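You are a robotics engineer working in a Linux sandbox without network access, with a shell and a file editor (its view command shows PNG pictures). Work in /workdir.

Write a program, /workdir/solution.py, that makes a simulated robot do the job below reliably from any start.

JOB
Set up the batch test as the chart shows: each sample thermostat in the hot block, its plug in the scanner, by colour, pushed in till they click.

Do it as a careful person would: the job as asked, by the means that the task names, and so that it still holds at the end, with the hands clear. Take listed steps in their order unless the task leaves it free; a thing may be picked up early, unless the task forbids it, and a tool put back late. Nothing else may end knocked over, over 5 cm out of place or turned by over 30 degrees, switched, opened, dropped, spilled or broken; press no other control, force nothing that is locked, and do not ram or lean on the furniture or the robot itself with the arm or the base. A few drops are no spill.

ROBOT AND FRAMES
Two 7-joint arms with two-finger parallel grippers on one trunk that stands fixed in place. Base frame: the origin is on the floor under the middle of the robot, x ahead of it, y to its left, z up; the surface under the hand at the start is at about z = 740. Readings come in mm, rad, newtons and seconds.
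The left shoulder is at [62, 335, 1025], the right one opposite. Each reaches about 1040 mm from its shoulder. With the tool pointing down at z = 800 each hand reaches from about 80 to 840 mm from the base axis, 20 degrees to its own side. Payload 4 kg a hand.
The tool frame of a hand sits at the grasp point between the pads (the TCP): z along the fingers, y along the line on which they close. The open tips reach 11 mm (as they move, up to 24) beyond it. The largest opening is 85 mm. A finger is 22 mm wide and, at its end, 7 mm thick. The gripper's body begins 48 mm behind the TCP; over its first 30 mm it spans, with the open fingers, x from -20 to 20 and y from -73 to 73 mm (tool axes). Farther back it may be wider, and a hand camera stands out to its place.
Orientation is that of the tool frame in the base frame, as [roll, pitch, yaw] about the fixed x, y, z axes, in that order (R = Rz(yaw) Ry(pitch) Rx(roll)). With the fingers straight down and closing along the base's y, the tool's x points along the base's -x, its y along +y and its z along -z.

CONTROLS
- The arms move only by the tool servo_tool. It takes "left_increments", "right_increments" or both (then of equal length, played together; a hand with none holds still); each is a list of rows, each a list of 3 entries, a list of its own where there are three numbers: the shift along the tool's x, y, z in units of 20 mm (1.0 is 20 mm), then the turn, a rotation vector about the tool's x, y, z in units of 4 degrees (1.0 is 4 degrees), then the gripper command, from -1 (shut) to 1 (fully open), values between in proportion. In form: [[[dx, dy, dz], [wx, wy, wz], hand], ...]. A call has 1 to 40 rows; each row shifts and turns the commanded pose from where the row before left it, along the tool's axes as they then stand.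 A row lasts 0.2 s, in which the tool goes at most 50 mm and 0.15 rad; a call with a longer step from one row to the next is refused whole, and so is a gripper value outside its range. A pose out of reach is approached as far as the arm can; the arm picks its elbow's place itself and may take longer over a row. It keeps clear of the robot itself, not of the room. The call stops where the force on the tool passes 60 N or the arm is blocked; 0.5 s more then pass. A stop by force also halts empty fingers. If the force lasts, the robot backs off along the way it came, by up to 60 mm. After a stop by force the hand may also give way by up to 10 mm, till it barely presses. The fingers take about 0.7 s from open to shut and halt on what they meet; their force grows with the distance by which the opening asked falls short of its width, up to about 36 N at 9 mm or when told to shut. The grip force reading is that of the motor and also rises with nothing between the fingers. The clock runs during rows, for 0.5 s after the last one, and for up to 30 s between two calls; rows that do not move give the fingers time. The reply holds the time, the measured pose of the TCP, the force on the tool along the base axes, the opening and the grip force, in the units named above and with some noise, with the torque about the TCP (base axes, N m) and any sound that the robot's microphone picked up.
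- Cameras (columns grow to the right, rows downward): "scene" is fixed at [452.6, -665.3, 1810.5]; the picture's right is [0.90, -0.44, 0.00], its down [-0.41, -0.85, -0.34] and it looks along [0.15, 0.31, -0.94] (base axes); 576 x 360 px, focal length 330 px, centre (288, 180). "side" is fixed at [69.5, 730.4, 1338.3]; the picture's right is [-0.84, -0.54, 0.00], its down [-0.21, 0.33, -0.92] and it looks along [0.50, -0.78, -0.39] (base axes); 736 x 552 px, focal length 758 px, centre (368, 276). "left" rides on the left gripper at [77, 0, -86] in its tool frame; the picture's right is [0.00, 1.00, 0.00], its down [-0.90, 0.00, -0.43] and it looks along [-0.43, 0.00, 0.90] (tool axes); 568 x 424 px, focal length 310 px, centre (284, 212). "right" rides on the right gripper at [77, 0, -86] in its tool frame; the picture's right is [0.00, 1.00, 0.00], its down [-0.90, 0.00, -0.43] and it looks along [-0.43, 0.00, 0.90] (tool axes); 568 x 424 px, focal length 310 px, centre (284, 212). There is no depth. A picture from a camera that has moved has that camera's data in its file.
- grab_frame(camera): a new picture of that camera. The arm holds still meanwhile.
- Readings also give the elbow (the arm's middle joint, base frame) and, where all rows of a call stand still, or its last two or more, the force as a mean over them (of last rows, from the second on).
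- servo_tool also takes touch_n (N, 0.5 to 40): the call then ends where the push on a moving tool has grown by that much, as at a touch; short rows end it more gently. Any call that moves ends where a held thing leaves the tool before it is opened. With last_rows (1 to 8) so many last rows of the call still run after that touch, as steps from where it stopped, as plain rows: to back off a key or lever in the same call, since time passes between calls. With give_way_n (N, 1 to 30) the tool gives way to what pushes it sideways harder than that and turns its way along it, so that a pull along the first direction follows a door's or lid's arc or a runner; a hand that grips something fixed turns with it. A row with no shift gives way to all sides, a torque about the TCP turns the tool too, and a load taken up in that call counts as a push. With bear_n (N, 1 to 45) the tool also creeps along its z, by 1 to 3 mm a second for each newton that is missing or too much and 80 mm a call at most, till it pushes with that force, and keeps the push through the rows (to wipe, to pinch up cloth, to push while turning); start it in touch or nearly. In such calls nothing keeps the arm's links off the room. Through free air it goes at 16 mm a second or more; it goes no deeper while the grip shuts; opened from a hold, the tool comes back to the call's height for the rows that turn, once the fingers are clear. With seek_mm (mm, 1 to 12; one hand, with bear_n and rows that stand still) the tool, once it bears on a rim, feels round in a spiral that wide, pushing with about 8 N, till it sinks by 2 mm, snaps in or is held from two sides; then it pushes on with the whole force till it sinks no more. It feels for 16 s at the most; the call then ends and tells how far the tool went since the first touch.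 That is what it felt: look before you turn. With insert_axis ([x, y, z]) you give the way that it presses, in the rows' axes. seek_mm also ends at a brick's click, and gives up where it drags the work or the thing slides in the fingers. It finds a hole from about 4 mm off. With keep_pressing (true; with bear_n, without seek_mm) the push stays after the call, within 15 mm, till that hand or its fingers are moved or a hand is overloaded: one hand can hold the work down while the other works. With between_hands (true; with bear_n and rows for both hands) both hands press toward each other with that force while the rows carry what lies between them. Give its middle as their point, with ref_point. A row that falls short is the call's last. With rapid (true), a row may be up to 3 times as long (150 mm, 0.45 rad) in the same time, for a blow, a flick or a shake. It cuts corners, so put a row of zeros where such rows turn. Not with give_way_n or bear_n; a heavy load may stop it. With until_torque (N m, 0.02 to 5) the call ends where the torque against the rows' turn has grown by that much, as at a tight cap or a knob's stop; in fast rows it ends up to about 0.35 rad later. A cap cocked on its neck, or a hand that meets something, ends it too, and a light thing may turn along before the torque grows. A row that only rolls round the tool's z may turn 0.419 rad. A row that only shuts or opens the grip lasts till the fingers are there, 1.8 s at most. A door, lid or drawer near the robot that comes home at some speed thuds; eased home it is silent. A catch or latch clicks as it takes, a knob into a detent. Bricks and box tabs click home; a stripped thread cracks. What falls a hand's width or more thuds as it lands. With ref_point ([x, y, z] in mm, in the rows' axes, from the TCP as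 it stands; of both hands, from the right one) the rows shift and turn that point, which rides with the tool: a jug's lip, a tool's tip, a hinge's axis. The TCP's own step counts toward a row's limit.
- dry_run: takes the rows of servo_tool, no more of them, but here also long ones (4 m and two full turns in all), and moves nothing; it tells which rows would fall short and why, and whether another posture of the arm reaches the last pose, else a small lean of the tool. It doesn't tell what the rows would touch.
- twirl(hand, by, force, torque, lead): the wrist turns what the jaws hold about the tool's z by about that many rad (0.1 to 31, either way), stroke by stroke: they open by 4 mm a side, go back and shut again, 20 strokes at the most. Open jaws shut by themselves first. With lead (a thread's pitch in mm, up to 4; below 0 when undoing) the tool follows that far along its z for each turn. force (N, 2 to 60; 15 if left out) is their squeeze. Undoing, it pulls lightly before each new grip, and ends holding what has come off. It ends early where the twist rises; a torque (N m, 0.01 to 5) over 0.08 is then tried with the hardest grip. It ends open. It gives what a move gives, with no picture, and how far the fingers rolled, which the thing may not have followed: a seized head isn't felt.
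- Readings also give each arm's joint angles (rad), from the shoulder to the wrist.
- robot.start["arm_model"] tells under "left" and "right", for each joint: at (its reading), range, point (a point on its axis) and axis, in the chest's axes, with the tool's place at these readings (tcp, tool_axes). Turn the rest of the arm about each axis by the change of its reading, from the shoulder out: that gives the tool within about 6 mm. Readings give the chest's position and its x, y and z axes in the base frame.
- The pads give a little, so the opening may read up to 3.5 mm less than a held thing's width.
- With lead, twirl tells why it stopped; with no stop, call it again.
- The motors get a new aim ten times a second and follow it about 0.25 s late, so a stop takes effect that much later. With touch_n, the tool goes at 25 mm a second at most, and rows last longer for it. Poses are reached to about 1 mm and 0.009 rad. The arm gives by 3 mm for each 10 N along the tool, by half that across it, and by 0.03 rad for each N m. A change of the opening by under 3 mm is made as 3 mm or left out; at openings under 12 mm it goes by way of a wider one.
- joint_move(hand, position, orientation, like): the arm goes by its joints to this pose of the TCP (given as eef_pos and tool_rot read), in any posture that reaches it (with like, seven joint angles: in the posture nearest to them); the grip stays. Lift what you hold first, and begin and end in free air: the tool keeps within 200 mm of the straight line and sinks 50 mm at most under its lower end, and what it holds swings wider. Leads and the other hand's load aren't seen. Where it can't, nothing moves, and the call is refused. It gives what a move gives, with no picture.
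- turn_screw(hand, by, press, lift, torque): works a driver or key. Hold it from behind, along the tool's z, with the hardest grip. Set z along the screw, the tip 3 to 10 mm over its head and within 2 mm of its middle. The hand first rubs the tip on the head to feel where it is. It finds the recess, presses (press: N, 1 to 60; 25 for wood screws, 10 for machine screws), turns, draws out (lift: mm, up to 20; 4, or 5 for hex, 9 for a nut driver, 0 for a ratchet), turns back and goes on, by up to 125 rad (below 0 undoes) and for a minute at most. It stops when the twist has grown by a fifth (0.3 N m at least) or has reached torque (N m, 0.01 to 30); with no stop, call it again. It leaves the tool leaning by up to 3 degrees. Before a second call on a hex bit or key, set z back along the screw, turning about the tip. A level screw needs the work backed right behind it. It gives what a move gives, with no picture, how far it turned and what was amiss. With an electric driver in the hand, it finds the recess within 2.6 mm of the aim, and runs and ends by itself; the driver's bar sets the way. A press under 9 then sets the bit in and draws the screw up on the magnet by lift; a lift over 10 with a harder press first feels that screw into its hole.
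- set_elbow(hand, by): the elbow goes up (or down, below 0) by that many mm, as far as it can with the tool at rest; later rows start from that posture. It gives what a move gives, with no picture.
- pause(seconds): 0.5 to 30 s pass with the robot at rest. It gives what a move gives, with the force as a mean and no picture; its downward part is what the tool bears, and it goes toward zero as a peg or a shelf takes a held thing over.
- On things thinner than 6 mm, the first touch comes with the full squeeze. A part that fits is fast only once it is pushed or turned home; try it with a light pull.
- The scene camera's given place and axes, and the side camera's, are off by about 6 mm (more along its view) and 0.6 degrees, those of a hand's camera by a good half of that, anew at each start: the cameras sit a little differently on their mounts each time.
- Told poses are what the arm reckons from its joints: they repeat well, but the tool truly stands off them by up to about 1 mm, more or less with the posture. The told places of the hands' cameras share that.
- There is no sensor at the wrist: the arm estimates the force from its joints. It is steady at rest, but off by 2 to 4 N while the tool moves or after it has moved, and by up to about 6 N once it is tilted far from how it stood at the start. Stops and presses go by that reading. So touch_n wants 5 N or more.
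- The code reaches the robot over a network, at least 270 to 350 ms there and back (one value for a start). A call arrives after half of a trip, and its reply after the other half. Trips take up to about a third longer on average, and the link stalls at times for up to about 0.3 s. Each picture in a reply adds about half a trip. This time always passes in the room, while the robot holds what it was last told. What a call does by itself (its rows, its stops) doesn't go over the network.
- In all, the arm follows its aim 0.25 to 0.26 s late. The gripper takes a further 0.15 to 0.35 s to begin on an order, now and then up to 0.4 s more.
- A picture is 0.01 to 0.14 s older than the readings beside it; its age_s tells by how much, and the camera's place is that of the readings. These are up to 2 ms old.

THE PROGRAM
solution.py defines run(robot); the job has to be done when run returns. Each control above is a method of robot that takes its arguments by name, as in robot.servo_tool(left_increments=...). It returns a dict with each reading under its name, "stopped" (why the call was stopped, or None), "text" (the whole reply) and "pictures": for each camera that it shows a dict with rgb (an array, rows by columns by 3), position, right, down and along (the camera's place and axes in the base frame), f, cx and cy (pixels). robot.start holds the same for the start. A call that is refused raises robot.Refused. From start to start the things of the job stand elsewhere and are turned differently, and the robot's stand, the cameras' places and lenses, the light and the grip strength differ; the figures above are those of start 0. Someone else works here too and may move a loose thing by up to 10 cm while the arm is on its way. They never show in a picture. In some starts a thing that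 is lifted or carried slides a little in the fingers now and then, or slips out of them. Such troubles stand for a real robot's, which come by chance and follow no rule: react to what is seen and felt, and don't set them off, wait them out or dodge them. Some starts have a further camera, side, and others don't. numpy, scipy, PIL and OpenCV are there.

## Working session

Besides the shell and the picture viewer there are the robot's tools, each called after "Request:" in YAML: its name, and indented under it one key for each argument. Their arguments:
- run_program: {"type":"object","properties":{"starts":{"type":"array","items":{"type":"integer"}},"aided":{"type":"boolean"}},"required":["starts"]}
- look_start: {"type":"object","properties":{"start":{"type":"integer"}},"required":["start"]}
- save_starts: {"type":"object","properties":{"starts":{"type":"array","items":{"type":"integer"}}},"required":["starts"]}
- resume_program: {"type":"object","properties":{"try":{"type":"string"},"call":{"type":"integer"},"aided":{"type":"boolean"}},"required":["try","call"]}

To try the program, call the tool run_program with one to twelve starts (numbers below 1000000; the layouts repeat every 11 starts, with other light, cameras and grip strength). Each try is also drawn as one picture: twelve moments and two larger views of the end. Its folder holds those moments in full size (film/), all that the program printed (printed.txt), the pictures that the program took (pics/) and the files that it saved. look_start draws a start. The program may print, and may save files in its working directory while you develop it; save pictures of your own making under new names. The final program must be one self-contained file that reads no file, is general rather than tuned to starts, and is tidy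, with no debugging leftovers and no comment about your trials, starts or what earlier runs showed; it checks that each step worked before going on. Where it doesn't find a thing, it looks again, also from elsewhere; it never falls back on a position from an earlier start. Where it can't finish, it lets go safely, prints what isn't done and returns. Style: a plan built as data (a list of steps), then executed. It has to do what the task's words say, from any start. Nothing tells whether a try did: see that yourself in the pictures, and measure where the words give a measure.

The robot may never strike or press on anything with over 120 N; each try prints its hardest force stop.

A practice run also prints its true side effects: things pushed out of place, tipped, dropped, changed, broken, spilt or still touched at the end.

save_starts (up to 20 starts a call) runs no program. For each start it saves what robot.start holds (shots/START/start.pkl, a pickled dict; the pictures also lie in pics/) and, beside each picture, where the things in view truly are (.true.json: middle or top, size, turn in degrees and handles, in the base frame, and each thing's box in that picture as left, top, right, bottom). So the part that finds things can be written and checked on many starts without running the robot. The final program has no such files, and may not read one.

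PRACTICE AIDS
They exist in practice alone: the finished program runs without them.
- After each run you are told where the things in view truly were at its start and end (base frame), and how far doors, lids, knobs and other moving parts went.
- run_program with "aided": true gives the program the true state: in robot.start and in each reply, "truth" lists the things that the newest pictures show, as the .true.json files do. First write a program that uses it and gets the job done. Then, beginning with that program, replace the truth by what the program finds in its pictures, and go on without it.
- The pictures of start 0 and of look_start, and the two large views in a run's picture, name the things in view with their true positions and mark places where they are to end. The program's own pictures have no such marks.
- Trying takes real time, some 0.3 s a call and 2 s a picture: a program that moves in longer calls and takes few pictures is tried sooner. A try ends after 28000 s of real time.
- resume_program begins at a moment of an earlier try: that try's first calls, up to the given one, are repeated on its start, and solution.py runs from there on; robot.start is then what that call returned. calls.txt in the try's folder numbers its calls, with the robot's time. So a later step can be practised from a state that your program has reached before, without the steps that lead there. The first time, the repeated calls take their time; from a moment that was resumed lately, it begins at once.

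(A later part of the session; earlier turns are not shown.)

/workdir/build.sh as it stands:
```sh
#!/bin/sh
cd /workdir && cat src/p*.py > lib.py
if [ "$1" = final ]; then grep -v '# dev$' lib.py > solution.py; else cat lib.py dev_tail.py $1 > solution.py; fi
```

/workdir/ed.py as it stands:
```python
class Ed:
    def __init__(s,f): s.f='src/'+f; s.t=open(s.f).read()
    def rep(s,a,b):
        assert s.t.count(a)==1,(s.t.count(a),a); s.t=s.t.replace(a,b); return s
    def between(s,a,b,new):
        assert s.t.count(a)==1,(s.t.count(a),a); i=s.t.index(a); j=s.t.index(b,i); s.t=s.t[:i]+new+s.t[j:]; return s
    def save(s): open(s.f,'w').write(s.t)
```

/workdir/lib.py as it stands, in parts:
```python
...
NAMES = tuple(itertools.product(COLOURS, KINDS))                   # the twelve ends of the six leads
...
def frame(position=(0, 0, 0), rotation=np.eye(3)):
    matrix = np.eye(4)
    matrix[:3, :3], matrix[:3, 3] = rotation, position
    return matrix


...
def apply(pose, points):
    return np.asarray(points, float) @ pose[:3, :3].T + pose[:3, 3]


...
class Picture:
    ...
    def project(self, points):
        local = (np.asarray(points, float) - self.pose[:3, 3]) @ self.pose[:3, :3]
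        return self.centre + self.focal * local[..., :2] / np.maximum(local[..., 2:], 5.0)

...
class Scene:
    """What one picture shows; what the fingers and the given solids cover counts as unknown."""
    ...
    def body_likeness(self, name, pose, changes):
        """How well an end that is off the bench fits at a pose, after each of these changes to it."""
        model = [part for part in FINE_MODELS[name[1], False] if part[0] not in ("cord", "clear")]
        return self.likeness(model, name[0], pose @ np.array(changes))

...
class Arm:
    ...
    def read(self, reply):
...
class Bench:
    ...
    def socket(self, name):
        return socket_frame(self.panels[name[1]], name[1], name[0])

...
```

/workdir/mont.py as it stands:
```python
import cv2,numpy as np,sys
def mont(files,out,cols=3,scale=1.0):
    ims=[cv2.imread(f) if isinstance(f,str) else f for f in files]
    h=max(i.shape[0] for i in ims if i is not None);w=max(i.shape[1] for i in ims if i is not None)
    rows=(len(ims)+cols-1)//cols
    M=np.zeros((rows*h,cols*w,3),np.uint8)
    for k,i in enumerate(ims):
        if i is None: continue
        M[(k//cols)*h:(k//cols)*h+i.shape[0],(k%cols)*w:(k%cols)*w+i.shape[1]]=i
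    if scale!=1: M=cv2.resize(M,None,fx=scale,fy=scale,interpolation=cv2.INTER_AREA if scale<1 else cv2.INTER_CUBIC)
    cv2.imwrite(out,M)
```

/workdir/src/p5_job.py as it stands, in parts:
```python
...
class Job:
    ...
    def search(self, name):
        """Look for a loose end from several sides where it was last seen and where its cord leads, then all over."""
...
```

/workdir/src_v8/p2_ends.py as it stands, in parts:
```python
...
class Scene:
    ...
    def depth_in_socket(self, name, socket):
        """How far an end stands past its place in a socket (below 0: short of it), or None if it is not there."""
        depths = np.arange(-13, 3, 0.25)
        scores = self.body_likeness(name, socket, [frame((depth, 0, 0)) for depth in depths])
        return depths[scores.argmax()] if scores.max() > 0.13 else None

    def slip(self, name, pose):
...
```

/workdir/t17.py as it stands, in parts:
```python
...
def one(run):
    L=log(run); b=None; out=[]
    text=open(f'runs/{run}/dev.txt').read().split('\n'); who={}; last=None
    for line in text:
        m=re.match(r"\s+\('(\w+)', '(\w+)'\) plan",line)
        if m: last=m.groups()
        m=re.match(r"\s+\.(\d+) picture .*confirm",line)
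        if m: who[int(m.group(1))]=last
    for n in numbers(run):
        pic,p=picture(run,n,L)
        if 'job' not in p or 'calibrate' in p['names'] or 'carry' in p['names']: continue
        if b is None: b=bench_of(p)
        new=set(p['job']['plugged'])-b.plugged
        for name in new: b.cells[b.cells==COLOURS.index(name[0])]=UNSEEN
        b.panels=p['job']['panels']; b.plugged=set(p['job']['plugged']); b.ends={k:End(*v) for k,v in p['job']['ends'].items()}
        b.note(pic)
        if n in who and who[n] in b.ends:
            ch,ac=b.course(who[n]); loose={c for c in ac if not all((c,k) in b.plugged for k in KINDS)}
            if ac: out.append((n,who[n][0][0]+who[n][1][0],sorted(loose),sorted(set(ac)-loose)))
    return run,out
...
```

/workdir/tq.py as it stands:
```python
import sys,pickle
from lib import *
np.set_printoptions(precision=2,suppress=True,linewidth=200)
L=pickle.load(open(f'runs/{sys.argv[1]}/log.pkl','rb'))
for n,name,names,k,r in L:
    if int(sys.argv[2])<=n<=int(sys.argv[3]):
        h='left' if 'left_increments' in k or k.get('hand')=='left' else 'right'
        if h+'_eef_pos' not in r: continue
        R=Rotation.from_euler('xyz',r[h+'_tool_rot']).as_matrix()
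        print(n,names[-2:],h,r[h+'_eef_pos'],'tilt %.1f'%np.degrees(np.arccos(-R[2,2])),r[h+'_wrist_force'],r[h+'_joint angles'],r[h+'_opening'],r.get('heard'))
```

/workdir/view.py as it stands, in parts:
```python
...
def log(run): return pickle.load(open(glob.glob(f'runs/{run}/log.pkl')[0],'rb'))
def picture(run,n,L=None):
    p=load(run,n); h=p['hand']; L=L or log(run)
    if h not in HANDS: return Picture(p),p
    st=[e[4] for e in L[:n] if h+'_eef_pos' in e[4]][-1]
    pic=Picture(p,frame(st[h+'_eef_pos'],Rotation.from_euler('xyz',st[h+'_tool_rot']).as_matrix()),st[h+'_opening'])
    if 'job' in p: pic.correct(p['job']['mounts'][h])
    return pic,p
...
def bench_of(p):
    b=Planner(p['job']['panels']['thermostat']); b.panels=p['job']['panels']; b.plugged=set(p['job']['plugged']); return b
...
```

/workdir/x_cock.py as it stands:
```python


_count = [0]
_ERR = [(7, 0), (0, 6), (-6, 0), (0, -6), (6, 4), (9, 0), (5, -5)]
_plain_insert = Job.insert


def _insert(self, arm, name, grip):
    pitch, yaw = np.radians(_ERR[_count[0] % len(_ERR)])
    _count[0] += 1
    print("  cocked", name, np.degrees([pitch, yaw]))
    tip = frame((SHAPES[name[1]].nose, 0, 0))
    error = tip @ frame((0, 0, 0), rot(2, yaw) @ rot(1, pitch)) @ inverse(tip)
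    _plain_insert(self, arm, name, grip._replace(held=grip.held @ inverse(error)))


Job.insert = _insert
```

```bash
cd /workdir && ./build.sh x_cock.py && cat > emptytest.py <<'E'
from view import *
from multiprocessing import Pool
def one(run):
    L=log(run); res=[]
    for n,name,names,k,r in L:
        if name!='grab_frame' or 'depths' not in names: continue
        pic,p=picture(run,n,L); b=bench_of(p); sc=Scene(pic,b.panels['thermostat'])
        for nm in NAMES:
            if nm in b.plugged: continue
            s=b.socket(nm); q=pic.project(apply(s,[(-15,0,0)]))[0]
            if abs(q[0]-284)<110 and 60<q[1]<260:
                depths=np.arange(-13,3,.25); scs=sc.body_likeness(nm,s,[frame((d,0,0)) for d in depths])
                res.append((round(float(scs.max()),2),float(depths[scs.argmax()]),run,n,nm))
    return res
runs=[r[5:] for r in sorted(glob.glob('runs/036_start*')+glob.glob('runs/035_start*'))]
res=sorted(sum(Pool(4).map(one,runs),[]),reverse=True); print(len(res)); print(*res[:14],sep='\n')
E
python emptytest.py
```

```text
222
(0.16, 2.75, '036_start84', 153, ('white', 'thermostat'))
(0.16, 2.75, '036_start78', 175, ('white', 'thermostat'))
(0.14, 2.75, '036_start79', 183, ('white', 'thermostat'))
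(0.13, 2.75, '036_start81', 265, ('white', 'thermostat'))
(0.12, 2.75, '036_start87', 159, ('white', 'thermostat'))
(0.12, 2.75, '036_start82', 140, ('white', 'thermostat'))
(0.12, 2.75, '036_start81', 293, ('white', 'thermostat'))
(0.12, 2.75, '036_start81', 167, ('white', 'thermostat'))
(0.12, 2.75, '036_start80', 127, ('white', 'thermostat'))
(0.12, 2.75, '036_start77', 147, ('white', 'thermostat'))
(0.12, 2.75, '035_start75', 144, ('white', 'thermostat'))
(0.12, 2.75, '035_start68', 143, ('white', 'thermostat'))
(0.12, 2.75, '035_start67', 182, ('white', 'thermostat'))
(0.11, 2.75, '036_start81', 259, ('white', 'thermostat'))
```

```bash
cd /workdir && cat > emptytest.py <<'E'
from view import *
from multiprocessing import Pool
def one(run):
    L=log(run); res=[]
    for n,name,names,k,r in L:
        if name!='grab_frame' or 'depths' not in names: continue
        pic,p=picture(run,n,L); b=bench_of(p); sc=Scene(pic,b.panels['thermostat'])
        for nm in NAMES:
            s=b.socket(nm); q=pic.project(apply(s,[(-15,0,0)]))[0]
            if abs(q[0]-284)<(190 if 'inspect' in names else 110) and 60<q[1]<260:
                depths=np.arange(-13,3,.25); scs=sc.body_likeness(nm,s,[frame((d,0,0)) for d in depths])
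                res.append((nm in b.plugged,round(float(scs.max()),2),float(depths[scs.argmax()]),run,n,nm))
    return res
runs=[r[5:] for r in sorted(glob.glob('runs/036_start*')+glob.glob('runs/035_start*')+glob.glob('runs/032_start*')+glob.glob('runs/038_start*'))]
res=sum(Pool(4).map(one,runs),[]); pickle.dump(res,open('empty.pkl','wb'))
e=sorted([r[1:] for r in res if not r[0] and r[2]<2],reverse=True); print(len(e)); print(*e[:10],sep='\n')
f=sorted([r[1:] for r in res if r[0]]); print(len(f)); print(*f[:22],sep='\n'); print(sorted(r[1] for r in f if r[0]>.2)[-12:])
E
python emptytest.py
```

```text
309
(0.47, -3.5, '038_start82', 677, ('orange', 'thermostat'))
(0.45, -3.5, '038_start82', 696, ('orange', 'thermostat'))
(0.44, -3.5, '038_start82', 576, ('orange', 'thermostat'))
(0.44, -3.5, '038_start82', 513, ('orange', 'thermostat'))
(0.44, -4.0, '038_start82', 784, ('orange', 'thermostat'))
(0.41, -3.5, '038_start82', 398, ('orange', 'thermostat'))
(-0.37, -1.75, '035_start76', 805, ('green', 'thermostat'))
(-0.4, -4.25, '036_start78', 112, ('red', 'thermostat'))
(-0.41, -3.25, '036_start86', 147, ('green', 'thermostat'))
(-0.41, -3.5, '038_start77', 390, ('green', 'thermostat'))
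1567
(-0.6, -11.75, '035_start75', 526, ('red', 'plug'))
(-0.6, -11.0, '035_start75', 523, ('red', 'plug'))
(-0.6, -8.5, '036_start82', 646, ('green', 'plug'))
(-0.57, -13.0, '036_start82', 649, ('green', 'plug'))
(-0.56, -13.0, '036_start82', 652, ('green', 'plug'))
(-0.48, -9.0, '035_start76', 900, ('yellow', 'thermostat'))
(-0.42, -2.75, '032_start71', 443, ('green', 'thermostat'))
(-0.41, -3.25, '032_start71', 440, ('green', 'thermostat'))
(0.17, -6.0, '036_start82', 517, ('green', 'plug'))
(0.19, -6.5, '036_start82', 570, ('green', 'plug'))
(0.2, -6.0, '036_start82', 523, ('green', 'plug'))
(0.2, -5.75, '036_start82', 520, ('green', 'plug'))
(0.21, -6.25, '036_start82', 561, ('green', 'plug'))
(0.21, -6.0, '036_start82', 526, ('green', 'plug'))
(0.21, -6.0, '036_start82', 586, ('green', 'plug'))
(0.22, -6.25, '036_start82', 567, ('green', 'plug'))
(0.22, -6.25, '036_start82', 608, ('green', 'plug'))
(0.22, -6.0, '036_start82', 589, ('green', 'plug'))
(0.22, -6.0, '036_start82', 605, ('green', 'plug'))
(0.22, -5.75, '036_start82', 542, ('green', 'plug'))
(0.22, -5.75, '036_start82', 545, ('green', 'plug'))
(0.22, -5.5, '036_start82', 564, ('green', 'plug'))
[1.0, 1.0, 1.0, 1.0, 1.0, 1.0, 1.0, 1.0, 1.0, 1.0, 1.25, 1.25]
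```

```bash
cd /workdir && python - <<'E'
from ed import Ed
Ed('p2_ends.py').rep('''        return depths[scores.argmax()] if scores.max() > 0.13 else None
''','''        depth = depths[scores.argmax()]
        return depth if scores.max() > 0.13 and depth < 2 else None
''').save()
E
./build.sh x_cock.py; python -c "import solution"
```

```text
(no output)
```

Request:
run_program:
  starts: [82,85,79,81]

```text
start 82: the program ran to its end; ended at 1194 s after 610 calls; force stops 0; side effects: none; picture: runs/039_start82/film.png
truly, at the start (base frame, mm): red test lead middle [539.0, -195.0, 740.0]; red sample thermostat middle [643.0, -251.0, 746.0], turned -129.0 degrees; red test plug middle [615.0, -284.0, 745.0], turned -129.0 degrees; orange test lead middle [403.0, -466.0, 742.0]; orange sample thermostat middle [560.0, -304.0, 745.0], turned -44.0 degrees; orange test plug middle [246.0, -629.0, 745.0], turned 136.0 degrees; yellow test lead middle [723.0, -300.0, 742.0]; yellow sample thermostat middle [828.0, -347.0, 745.0], turned -125.0 degrees; yellow test plug middle [801.0, -382.0, 745.0], turned -125.0 degrees; green test lead middle [229.0, -821.0, 742.0]; green sample thermostat middle [318.0, -899.0, 745.0], turned -142.0 degrees; green test plug middle [282.0, -924.0, 745.0], turned -142.0 degrees; blue test lead middle [360.0, -446.0, 742.0]; blue sample thermostat middle [507.0, -273.0, 745.0], turned -40.0 degrees; blue test plug middle [214.0, -618.0, 745.0], turned 140.0 degrees; white test lead middle [185.0, -646.0, 742.0]
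truly, at the end (base frame, mm): red test lead middle [498.0, -409.0, 759.0]; red sample thermostat middle [658.0, -360.0, 785.0], turned -136.0 degrees; red test plug middle [450.0, -564.0, 785.0], turned -133.0 degrees; orange test lead middle [462.0, -457.0, 754.0]; orange sample thermostat middle [628.0, -390.0, 785.0], turned -135.0 degrees; orange test plug middle [424.0, -591.0, 785.0], turned -135.0 degrees; yellow test lead middle [456.0, -475.0, 767.0]; yellow sample thermostat middle [598.0, -420.0, 785.0], turned -135.0 degrees; yellow test plug middle [397.0, -618.0, 785.0], turned -135.0 degrees; green test lead middle [425.0, -509.0, 769.0]; green sample thermostat middle [568.0, -450.0, 785.0], turned -135.0 degrees; green test plug middle [370.0, -644.0, 785.0], turned -135.0 degrees; blue test lead middle [386.0, -503.0, 753.0]; blue sample thermostat middle [539.0, -479.0, 785.0], turned -136.0 degrees; blue test plug middle [343.0, -671.0, 785.0], turned -136.0 degrees; white test lead middle [354.0, -552.0, 759.0]
All twelve ends are plugged in.

start 85: the program ran to its end; ended at 1418 s after 745 calls; force stops 0; side effects: none; picture: runs/039_start85/film.png
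truly, at the start (base frame, mm): red test lead middle [741.0, -212.0, 742.0]; red sample thermostat middle [842.0, -258.0, 745.0], turned -110.0 degrees; red test plug middle [825.0, -298.0, 745.0], turned -110.0 degrees; orange test lead middle [484.0, -419.0, 742.0]; orange sample thermostat middle [652.0, -271.0, 745.0], turned -46.0 degrees; orange test plug middle [330.0, -584.0, 745.0], turned 132.0 degrees; yellow test lead middle [946.0, -138.0, 742.0]; yellow sample thermostat middle [982.0, -247.0, 745.0], turned -172.0 degrees; yellow test plug middle [939.0, -251.0, 745.0], turned -172.0 degrees; green test lead middle [160.0, -622.0, 742.0]; green sample thermostat middle [258.0, -689.0, 745.0], turned -135.0 degrees; green test plug middle [226.0, -718.0, 745.0], turned -135.0 degrees; blue test lead middle [533.0, -371.0, 742.0]; blue sample thermostat middle [659.0, -185.0, 745.0], turned -35.0 degrees; blue test plug middle [408.0, -557.0, 745.0], turned 146.0 degrees; white test lead middle [275.0, -582.0, 742.0]
truly, at the end (base frame, mm): red test lead middle [570.0, -340.0, 756.0]; red sample thermostat middle [728.0, -290.0, 785.0], turned -135.0 degrees; red test plug middle [521.0, -493.0, 785.0], turned -135.0 degrees; orange test lead middle [540.0, -389.0, 755.0]; orange sample thermostat middle [699.0, -320.0, 785.0], turned -135.0 degrees; orange test plug middle [495.0, -520.0, 785.0], turned -135.0 degrees; yellow test lead middle [523.0, -407.0, 767.0]; yellow sample thermostat middle [669.0, -349.0, 785.0], turned -135.0 degrees; yellow test plug middle [467.0, -546.0, 786.0], turned -133.0 degrees; green test lead middle [505.0, -436.0, 773.0]; green sample thermostat middle [639.0, -378.0, 785.0], turned -135.0 degrees; green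 test plug middle [441.0, -574.0, 785.0], turned -135.0 degrees; blue test lead middle [471.0, -431.0, 754.0]; blue sample thermostat middle [610.0, -409.0, 785.0], turned -135.0 degrees; blue test plug middle [414.0, -601.0, 785.0], turned -136.0 degrees; white test lead middle [452.0, -493.0, 767.0]
INSPECT green thermostat -1.5
All twelve ends are plugged in.

start 79: the program ran to its end; ended at 868 s after 470 calls; force stops 0; side effects: none; picture: runs/039_start79/film.png
truly, at the start (base frame, mm): red test lead middle [589.0, -193.0, 742.0]; red sample thermostat middle [686.0, -262.0, 745.0], turned -136.0 degrees; red test plug middle [652.0, -291.0, 745.0], turned -136.0 degrees; orange test lead middle [402.0, -517.0, 742.0]; orange sample thermostat middle [582.0, -381.0, 745.0], turned -53.0 degrees; orange test plug middle [221.0, -653.0, 745.0], turned 127.0 degrees; yellow test lead middle [700.0, -199.0, 742.0]; yellow sample thermostat middle [762.0, -285.0, 745.0], turned -139.0 degrees; yellow test plug middle [727.0, -312.0, 745.0], turned -139.0 degrees; green test lead middle [47.0, -772.0, 742.0]; green sample thermostat middle [166.0, -774.0, 745.0], turned -101.0 degrees; green test plug middle [155.0, -816.0, 745.0], turned -102.0 degrees; blue test lead middle [387.0, -401.0, 742.0]; blue sample thermostat middle [520.0, -218.0, 745.0], turned -36.0 degrees; blue test plug middle [254.0, -583.0, 745.0], turned 144.0 degrees; white test lead middle [247.0, -796.0, 742.0]
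truly, at the end (base frame, mm): red test lead middle [519.0, -429.0, 767.0]; red sample thermostat middle [658.0, -361.0, 785.0], turned -135.0 degrees; red test plug middle [451.0, -564.0, 785.0], turned -135.0 degrees; orange test lead middle [486.0, -472.0, 754.0]; orange sample thermostat middle [628.0, -390.0, 785.0], turned -135.0 degrees; orange test plug middle [424.0, -591.0, 785.0], turned -135.0 degrees; yellow test lead middle [466.0, -490.0, 766.0]; yellow sample thermostat middle [598.0, -420.0, 785.0], turned -134.0 degrees; yellow test plug middle [397.0, -618.0, 786.0], turned -135.0 degrees; green test lead middle [437.0, -510.0, 769.0]; green sample thermostat middle [568.0, -450.0, 785.0], turned -135.0 degrees; green test plug middle [370.0, -645.0, 785.0], turned -136.0 degrees; blue test lead middle [398.0, -503.0, 753.0]; blue sample thermostat middle [539.0, -479.0, 785.0], turned -135.0 degrees; blue test plug middle [343.0, -671.0, 785.0], turned -136.0 degrees; white test lead middle [380.0, -571.0, 763.0]
plug_in blue thermostat: carrying it: the hand fell short
All twelve ends are plugged in.

start 81: the program ran to its end; ended at 1506 s after 863 calls; force stops 0; side effects: none; picture: runs/039_start81/film.png
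truly, at the start (base frame, mm): red test lead middle [732.0, 305.0, 742.0]; red sample thermostat middle [830.0, 346.0, 745.0], turned -58.0 degrees; red test plug middle [852.0, 308.0, 745.0], turned -58.0 degrees; orange test lead middle [645.0, 6.0, 742.0]; orange sample thermostat middle [634.0, 228.0, 745.0], turned 0.0 degrees; orange test plug middle [660.0, -217.0, 745.0], turned -177.0 degrees; yellow test lead middle [624.0, 479.0, 742.0]; yellow sample thermostat middle [739.0, 477.0, 745.0], turned -102.0 degrees; yellow test plug middle [728.0, 435.0, 745.0], turned -102.0 degrees; green test lead middle [595.0, -422.0, 742.0]; green sample thermostat middle [706.0, -382.0, 745.0], turned -81.0 degrees; green test plug middle [711.0, -425.0, 745.0], turned -81.0 degrees; blue test lead middle [639.0, 7.0, 742.0]; blue sample thermostat middle [684.0, 229.0, 745.0], turned -12.0 degrees; blue test plug middle [591.0, -213.0, 745.0], turned 168.0 degrees; white test lead middle [663.0, -303.0, 742.0]
truly, at the end (base frame, mm): red test lead middle [672.0, 120.0, 767.0]; red sample thermostat middle [720.0, 260.0, 785.0], turned -89.0 degrees; red test plug middle [718.0, -30.0, 785.0], turned -90.0 degrees; orange test lead middle [657.0, 65.0, 752.0]; orange sample thermostat middle [720.0, 218.0, 785.0], turned -91.0 degrees; orange test plug middle [705.0, -62.0, 745.0], turned -128.0 degrees; yellow test lead middle [670.0, 33.0, 762.0]; yellow sample thermostat middle [720.0, 176.0, 785.0], turned -91.0 degrees; yellow test plug middle [717.0, -107.0, 785.0], turned -87.0 degrees; green test lead middle [659.0, 0.0, 762.0]; green sample thermostat middle [719.0, 134.0, 785.0], turned -90.0 degrees; green test plug middle [718.0, -144.0, 785.0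], turned -90.0 degrees; blue test lead middle [664.0, -17.0, 752.0]; blue sample thermostat middle [720.0, 92.0, 785.0], turned -90.0 degrees; blue test plug middle [718.0, -182.0, 785.0], turned -90.0 degrees; white test lead middle [671.0, -83.0, 758.0]
plug_in orange plug: no hand can get at it
plug_in orange plug: no hand can get at it
plug_in orange plug: no hand can get at it
plug_in orange plug: no hand can get at it
plug_in orange plug: no hand can get at it
plug_in orange plug: no hand can get at it
plug_in orange plug: no hand can get at it
Not done: orange plug
```

```bash
cd /workdir && python pushstat2.py 039 | cut -c1-200
```

```text
039_start79
   orap [7. 0.] (28N r7 x-0.7 C) d=0.0
   orat [0. 6.] (21N r1 x-0.3 C) d=-0.5
   blut
   blut d=None d=None [-6.  0.] (13N x-10.8) (16N x0.3 C) d=-1.0
   blup [ 0. -6.] (26N r4 x-0.1 C) d=0.25
   redt [6. 4.] (24N r5 x1.4 C) d=-0.5
   redp [9. 0.] (26N r7 x-0.0 C) d=-0.5
   yelt [ 5. -5.] (23N r4 x0.7 C) d=-0.25
   yelp [7. 0.] (24N r1 x-0.6 C) d=-0.25
   whip [0. 6.] (29N r5 x0.2 C) d=0.5
   whit [-6.  0.] (23N r2 x1.4 C) d=0.0
   grep [ 0. -6.] (26N r4 x-0.4 C) d=0.25
   gret [6. 4.] (23N r5 x2.0 C) d=-0.5
039_start81
   blup [7. 0.] (27N r7 x0.7 C) d=-0.75
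   blut [0. 6.] (14N x0.7 C) d=-0.5
   orap [-6.  0.] (15N x-8.2) (15N x-8.2) (16N x-8.0) (16N x-8.1) (16N x-8.1) (16N x-8.0) (24N r1 x3.7) d=-13.0 d=-13.0 b0.64 b0.57 (4N x5.4) d=-13.0 d=-13.0 b0.62 b0.62 (3N x5.1) d=-13.0 d=-13.0
   orap d=-13.0 d=-13.0 b0.64 b0.55 (4N x5.4) d=-13.0 d=-13.0 b0.61 b0.61 (3N x5.7) d=-13.0 d=-13.0
   orap d=-13.0 d=-13.0 b0.64 b0.52 (3N x5.7) d=-13.0 d=-13.0 b0.57 b0.57 (3N x5.6) d=-13.0 d=-13.0
   orat [ 0. -6.] (24N r4 x1.6 C) d=-1.0
   redt [6. 4.] (23N r6 x3.8) d=-3.25 d=-3.5 b0.54 b0.54 (16N x0.3 C) d=-0.75
   redp [9. 0.] (24N r3 x0.1 C) d=0.0
   whip [ 5. -5.] (28N r8 x3.8) d=-2.0 d=-2.0 b0.55 b0.55 (16N x1.0 C) d=0.25
   whit [7. 0.] (17N x-1.2 C) d=0.0
   grep [0. 6.] (29N r5 x0.2 C) d=-0.5
   gret [-6.  0.] (14N x-11.7) (21N r2 x3.6 C) d=-1.0
   yelt [ 0. -6.] (23N r4 x3.4 C) d=-0.75
   yelp [6. 4.] (26N r7 x-0.4 C) d=-1.5 d=-1.0
   orap d=None d=None
   orap d=None d=None
   orap d=None d=None
   orap d=None d=None
   orap d=None d=None
   orap d=None d=None
   orap d=None d=None
   orap d=None d=None
   orap d=None d=None
039_start82
   orap [7. 0.] (24N r7 x2.8 C) d=0.0
   orat [0. 6.] (24N r5 x2.7 C) d=-0.75
   blut [-6.  0.] (16N x0.3 C) d=-1.0
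   blup [ 0. -6.] (24N r4 x-0.2 C) d=0.25
   redp [6. 4.] (22N r1 x-0.9 C) d=-0.5
   redt [9. 0.] (22N r1 x-0.4 C) d=-0.75
   whip [ 5. -5.] (21N x-1.0 C) d=0.0
   whit [7. 0.] (17N x0.6 C) d=0.0
   yelt [0. 6.] (30N r12 x3.2) d=-4.0 d=-4.0 b0.44 b0.44 (9N x0.6 C) d=0.0
   yelp [-6.  0.] (16N x-7.7) (18N x-7.7) (25N r2 x-0.6 C) d=-0.25
   grep [ 0. -6.] (27N r4 x-0.1 C) d=0.5
   gret [6. 4.] (25N r11 x3.0 C) d=-2.0 d=-1.75 b0.60 b0.60 (44N r18 x-0.1) d=-0.75
039_start85
   orap [7. 0.] (22N r1 x-0.7 C) d=-0.25
   orat [0. 6.] (33N r12 x3.1) d=-3.0 d=-3.0 b0.19 b0.19 (14N x0.8 C) d=-0.25
   blut [-6.  0.] (14N x-11.8) (21N r5 x2.3 C) d=-2.0 d=-2.0 b0.35 b0.35 (49N r12 x0.5) d=-0.5
   blup [ 0. -6.] (27N r4 x-0.4 C) d=0.25
   whip [6. 4.] (28N r7 x-0.2 C) d=0.0
   whit [9. 0.] (22N r5 x1.1 C) d=-2.0 d=-2.0 b0.48 b0.48 (53N r14 x0.5) d=-0.25
   redt [ 5. -5.] (33N r19 x1.5) d=-4.75 d=-4.5 b0.35 b0.35 (17N x0.8 C) d=-0.25
   redp [7. 0.] (22N r1 x-0.4 C) d=0.0
   grep [0. 6.] (24N r5 x3.1 C) d=0.25
   gret [-6.  0.] (22N r2 x2.9 C) d=-1.25
   yelt [ 0. -6.] (14N x-13.0) (13N x-11.8) (23N r8 x3.2) d=-5.0 d=-5.25 b0.51 b0.51 (17N x0.9 C) d=-0.5
   yelp [6. 4.] (22N r2 x-1.7 C) d=-1.0
   gret d=-1.25
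```

```bash
cd /workdir && a=$(grep -n "cocked ('orange', 'plug')" runs/039_start81/dev.txt | head -1 | cut -d: -f1); sed -n "$((a-3)),$((a+46))p" runs/039_start81/dev.txt | cut -c1-120; grep -n "picture" runs/039_start81/dev.txt | awk '{print $2,$5}' | tail -42 | head -12 | tr '\n' ' '
```

```text
   .172 picture right plug_in/line_up/confirm/picture_from None
   .181 picture right plug_in/perform/take_home/carry None
  in hand 0.0 0.0 13.1 [-2.7  1.1 -0.6]
  cocked ('orange', 'plug') [-6.  0.]
   push [-8.2  0.5 -0.1] [-4.6  0.4 -2.8] 12.8 False [-0.2  0.2  0. ]
   push [-8.2  1.2 -1.5] [-10.8  -0.5  -0.7] 12.8 False [0.3 0.2 0. ]
   push [-8.2  1.3 -1.6] [-15.2   0.1   0.6] 12.8 False [-0.3  0.1  0.1]
  rim 0 0.3 [0, 0]
   push [-8.2  0.2 -0.3] [-4.7  1.1  0.4] 12.8 False [ 0.2 -0.   0.1]
   push [-8.2  0.6 -0.8] [-8.5  1.8  1.6] 12.8 False [-0.3  0.4  0.1]
   push [-8.2  0.9 -1.6] [-15.2   0.2   3.5] 12.8 False [0.1 0.1 0.1]
  rim 0 2.3 [0, 0]
   push [-7.9  0.6 -0.2] [-6.4  0.5  0.3] 12.8 False [0.2 0.1 0.1]
   push [-8.  1. -1.] [-10.3   1.2  -0.5] 12.8 False [-0.3  0.1 -0.2]
   push [-8.   0.9 -1.5] [-16.5  -0.6   2.6] 12.8 False [0.  0.3 0.3]
  rim 0 4.5 [0, 0]
   push [-7.8  0.2 -1.2] [-4.6  0.8  0.6] 12.8 False [-0.1 -0.   0.2]
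   push [-8.   0.7 -1.9] [-10.5  -0.7   1. ] 12.8 False [-0.1  0.3 -0.1]
   push [-8.1  0.8 -1.9] [-16.2  -1.6   3.4] 12.8 False [-0.1  0.6 -0.2]
  rim -2 0.5 [0, 0]
   push [-8.1  0.6 -0.2] [-4.   1.4 -0.9] 12.8 False [-0.1  0.2 -0.1]
   push [-8.   0.8 -1.6] [-9.4  1.   0.2] 12.8 False [ 0.   0.1 -0. ]
   push [-8.1  0.8 -1.5] [-15.7  -0.2   2.7] 12.8 False [ 0.   0.3 -0. ]
  rim 2 0.5 [0, 0]
   push [-8.   0.5 -0.9] [-5.   1.4 -1.1] 12.8 False [ 0. -0. -0.]
   push [-7.9  0.5 -1. ] [-10.5   1.3   0.6] 12.8 False [0.  0.2 0.1]
   push [-8.   0.6 -1.1] [-15.9  -0.    1.7] 12.8 False [ 0.   0.4 -0. ]
  rim 0 -1.8 [0, 0]
   push [-6.9 -0.3 -1.5] [-4.9  1.5 -2.3] 12.8 False [-0.1 -0.   0. ]
   push [-6.9 -0.3 -1. ] [-11.8   0.3  -0.3] 12.8 False [-0.1  0.1  0. ]
   push [-6.9 -0.3 -1. ] [-17.6  -0.5   1.5] 12.8 False [-0.1  0.3  0. ]
   push [-6.1 -0.1 -2. ] [-20.4  -0.7   0.9] 13.1 False [-0.2  0.6 -0.1]
   push [-4.2  0.2 -4.5] [-19.6  -0.3  -2.2] 13.1 False [ 0.1 -0.  -0.1]
   push [-2.4  0.1 -5.7] [-20.6  -1.   -2.5] 12.8 False [-0.1  0.1 -0.1]
   push [-0.3  0.2 -7.3] [-20.8  -0.9  -4.6] 12.8 False [-0.1  0.3 -0.1]
   push [ 2.9  0.2 -9.2] [-18.1   0.1  -7.2] 12.8 False [ 0.1  0.1 -0.1]
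   push [ 3.7  0.5 -9.2] [-23.7  -1.3  -3.4] 12.8 False [-0.1  0.1 -0.1]
   .234 picture right plug_in/depth/depths/picture_of None
 marks 5 [283.62438776 210.6570774 ]
 depths plug {'orange': np.float64(-13.0)}
   .237 picture right plug_in/depth/depths/picture_of None
 marks 5 [284.06300965 211.51812898]
 depths plug {'orange': np.float64(-13.0)}
  brace [0.909, 0.89, 0.428, 1.871, -0.726, -0.342, 0.026] 0.6415430367276659
  brace [1.049, 0.948, 0.653, 1.878, -0.316, -0.253, -0.482] 0.5679641585582996
   push [-15.3   0.8  -0.2] [-2.8  1.9 -1.2] 4.0 False [-0.1  0.  -0. ]
   push [-12.7  -0.3  -0.2] [-1.2  1.5  0.1] 4.0 False [-0.1  0.  -0.2]
   push [-8.8  0.3  0.6] [-1.7  1.8 -1. ] 4.0 False [ 0.4 -0.1 -0.1]
   push [-6.3 -0.7 -0.2] [-3.1  2.1 -1.5] 4.0 False [-0.1 -0.   0.4]
   push [-3.3  0.4 -0.4] [-3.1  2.8 -2.3] 4.0 False [-0.1 -0.   0. ]
.646 connect/search/look_at/picture_of .649 plug_in/line_up/confirm/picture_from .658 plug_in/perform/take_home/carry .677 plug_in/depth/depths/picture_of .680 plug_in/line_up/confirm/picture_from .683 plug_in/line_up/confirm/picture_from .692 plug_in/perform/take_home/carry .713 plug_in/depth/depths/picture_of .718 plug_in/line_up/confirm/picture_from .727 plug_in/perform/take_home/carry .745 plug_in/depth/depths/picture_of .748 plug_in/line_up/confirm/picture_from 
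```

```bash
cd /workdir && grep "picture" runs/039_start81/dev.txt | awk '{print $1,$4}' | sed -n 28,52p | tr '\n' ' '; python view.py 039_start81 172 181 234 237 $(grep "picture" runs/039_start81/dev.txt | awk '{print substr($1,2)}' | tail -2) --crop --raw
```

```text
.109 connect/examine/look_at/picture_of .112 plug_in/line_up/confirm/picture_from .115 plug_in/line_up/confirm/picture_from .127 plug_in/perform/take_home/carry .142 plug_in/depth/depths/picture_of .145 connect/examine/look_at/picture_of .148 connect/examine/look_at/picture_of .151 connect/examine/look_at/picture_of .154 plug_in/line_up/confirm/picture_from .169 plug_in/perform/shift/relay .172 plug_in/line_up/confirm/picture_from .181 plug_in/perform/take_home/carry .234 plug_in/depth/depths/picture_of .237 plug_in/depth/depths/picture_of .257 plug_in/depth/depths/picture_of .260 plug_in/depth/depths/picture_of .279 plug_in/depth/depths/picture_of .282 plug_in/depth/depths/picture_of .285 plug_in/depth/depths/picture_of .288 plug_in/depth/depths/picture_of .308 plug_in/depth/depths/picture_of .311 plug_in/depth/depths/picture_of .330 plug_in/depth/depths/picture_of .333 plug_in/depth/depths/picture_of .336 plug_in/depth/depths/picture_of 
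```

View /workdir/v/a.png

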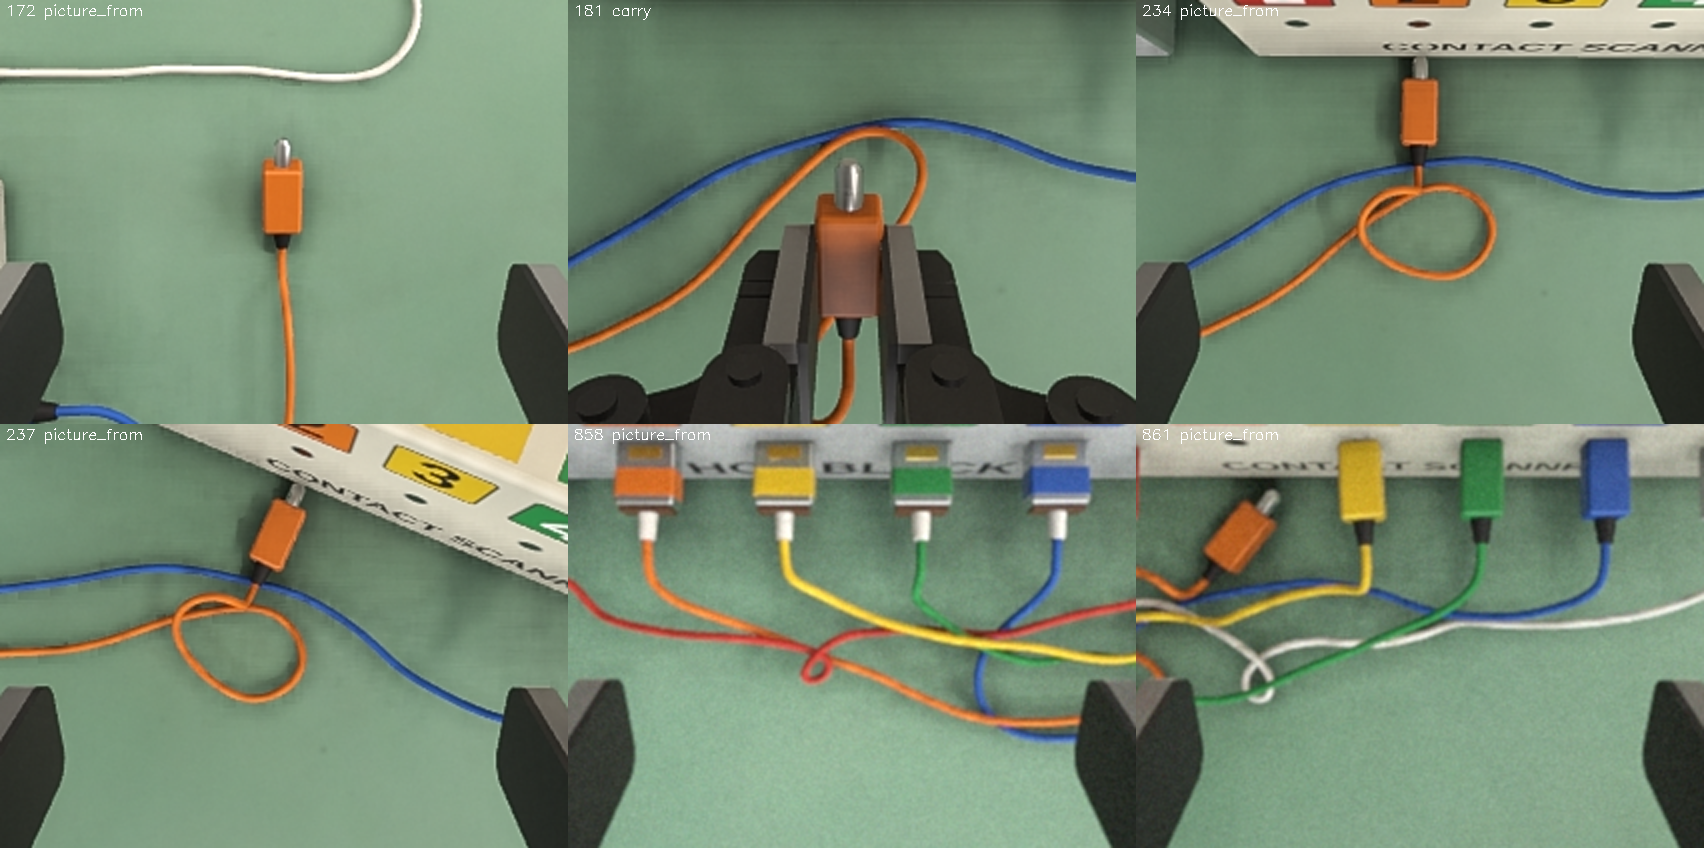

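```bash
cd /workdir && cat > inhand.py <<'E'
import sys,re
from view import *
run=sys.argv[1]; kind=sys.argv[2]; out=[]; L=log(run)
t=open(f'runs/{run}/dev.txt').read().split('\n'); plan=''
for l in t:
    if ' plan ' in l: plan=l
    m=re.match(r'   \.(\d+) picture .*carry',l)
    if m and kind in plan:
        pic,p=picture(run,int(m.group(1)),L)
        im=cv2.getRectSubPix(pic.rgb[...,::-1].astype(np.uint8).copy(),(80,130),(284,260.))
        im=cv2.resize(im,None,fx=3.5,fy=3.5,interpolation=cv2.INTER_CUBIC); cv2.putText(im,m.group(1)+' '+re.search(r'(left|right).*(tilt \d+)',plan).expand(r'\1 \2'),(5,20),0,.6,(0,0,255)); out.append(im)
cv2.imwrite('v/a.png',np.hstack(out[:6]))
E
python inhand.py 039_start81 plug; sed -n 100,129p src/p2_ends.py; python tq.py 039_start81 173 184; grep "'orange', 'plug') plan" runs/039_start81/dev.txt | head -3
```

```text
        """A map from -1 (not that surface) over 0 (unknown) to 1 (that surface)."""
        key = (surface, colour if surface in ("paint", "cord", "clear") else None)
        if key not in self.cache:
            paint = self.maps[colour]
            if surface == "cord":
                values = cv2.dilate(paint, np.ones((3, 3), np.uint8))
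            elif surface == "clear":
                values = 1 - np.maximum(paint, self.maps["white"])
            else:
                values = paint if surface == "paint" else self.maps[surface]
            self.cache[key] = np.where(self.hidden, 0, 2 * values - 1).astype(np.float32)
        return self.cache[key]

    def likeness(self, model, colour, poses):
        """How well an end at each of these poses explains the picture, 1 at best."""
        total = np.zeros(len(poses))
        turns, places = poses[:, :3, :3], poses[:, None, :3, 3]
        sight = self.picture.pose[:3, 3] - poses[:, :3, 3]
        sight = np.einsum("gi,gij->gj", sight / np.linalg.norm(sight, axis=1, keepdims=True), turns)
        for surface, weight, points in model:
            facing = np.maximum(sight @ points[:, 3:].T, 0) + 1e-6
            pixels = self.picture.project(points[:, :3] @ turns.transpose(0, 2, 1) + places)
            total += weight * (sample(self.evidence(surface, colour), pixels) * facing).sum(1) / facing.sum(1)
        return total

    def body_likeness(self, name, pose, changes):
        """How well an end that is off the bench fits at a pose, after each of these changes to it."""
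        model = [part for part in FINE_MODELS[name[1], False] if part[0] not in ("cord", "clear")]
        return self.likeness(model, name[0], pose @ np.array(changes))

175 ['set_opening', 'move'] right [628.6, -230.7, 852.2] tilt 19.9 [0.6, 0.5, -0.3] [0.806, 1.103, 1.121, 1.192, -0.609, 1.318, -1.426] 27.5 None
176 ['come_down', 'move'] right [627.7, -229.1, 783.0] tilt 20.0 [-0.5, 0.8, 0.7] [0.81, 1.201, 1.086, 1.239, -0.677, 1.206, -1.435] 27.5 None
177 ['come_down', 'move'] right [627.8, -230.0, 767.1] tilt 20.0 [-0.2, 0.4, 0.3] [0.805, 1.222, 1.07, 1.246, -0.689, 1.178, -1.436] 27.5 None
178 ['set_opening', 'move'] right [627.8, -229.9, 767.5] tilt 20.0 [-0.2, 0.5, 0.5] [0.805, 1.222, 1.07, 1.246, -0.689, 1.178, -1.435] 13.1 None
179 ['carry', 'move'] right [628.1, -231.5, 824.2] tilt 19.9 [0.3, 0.4, -1.8] [0.808, 1.134, 1.1, 1.227, -0.63, 1.255, -1.426] 13.1 None
180 ['carry', 'move'] right [653.1, -68.6, 823.5] tilt 20.0 [-2.7, 1.1, -0.6] [0.817, 0.88, 0.597, 1.443, -0.501, 0.641, -0.115] 13.1 None
182 ['insert', 'move'] right [683.7, -68.1, 804.0] tilt 25.9 [-1.5, 1.8, -2.6] [0.812, 0.932, 0.585, 1.456, -0.522, 0.48, -0.108] 13.1 None
183 ['insert', 'move'] right [689.5, -68.2, 803.5] tilt 25.9 [-0.9, 0.6, -1.7] [0.803, 0.942, 0.585, 1.433, -0.52, 0.492, -0.11] 13.1 None
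184 ['insert', 'move'] right [693.0, -68.1, 803.8] tilt 25.8 [-4.6, 0.4, -2.8] [0.796, 0.949, 0.585, 1.415, -0.518, 0.506, -0.11] 12.8 None
  ('orange', 'plug') plan right shift (-64-379j) heading 3 tilt 12 opening 50 cost 0.5 route 0.44 [-102.-377.j] z 26
  ('orange', 'plug') plan right take_home (-96-407j) heading -90 tilt 20 opening 27 cost 0.0 route 0.00 [-102.-391.j -120.-343.j -120.-223.j] z 62
```

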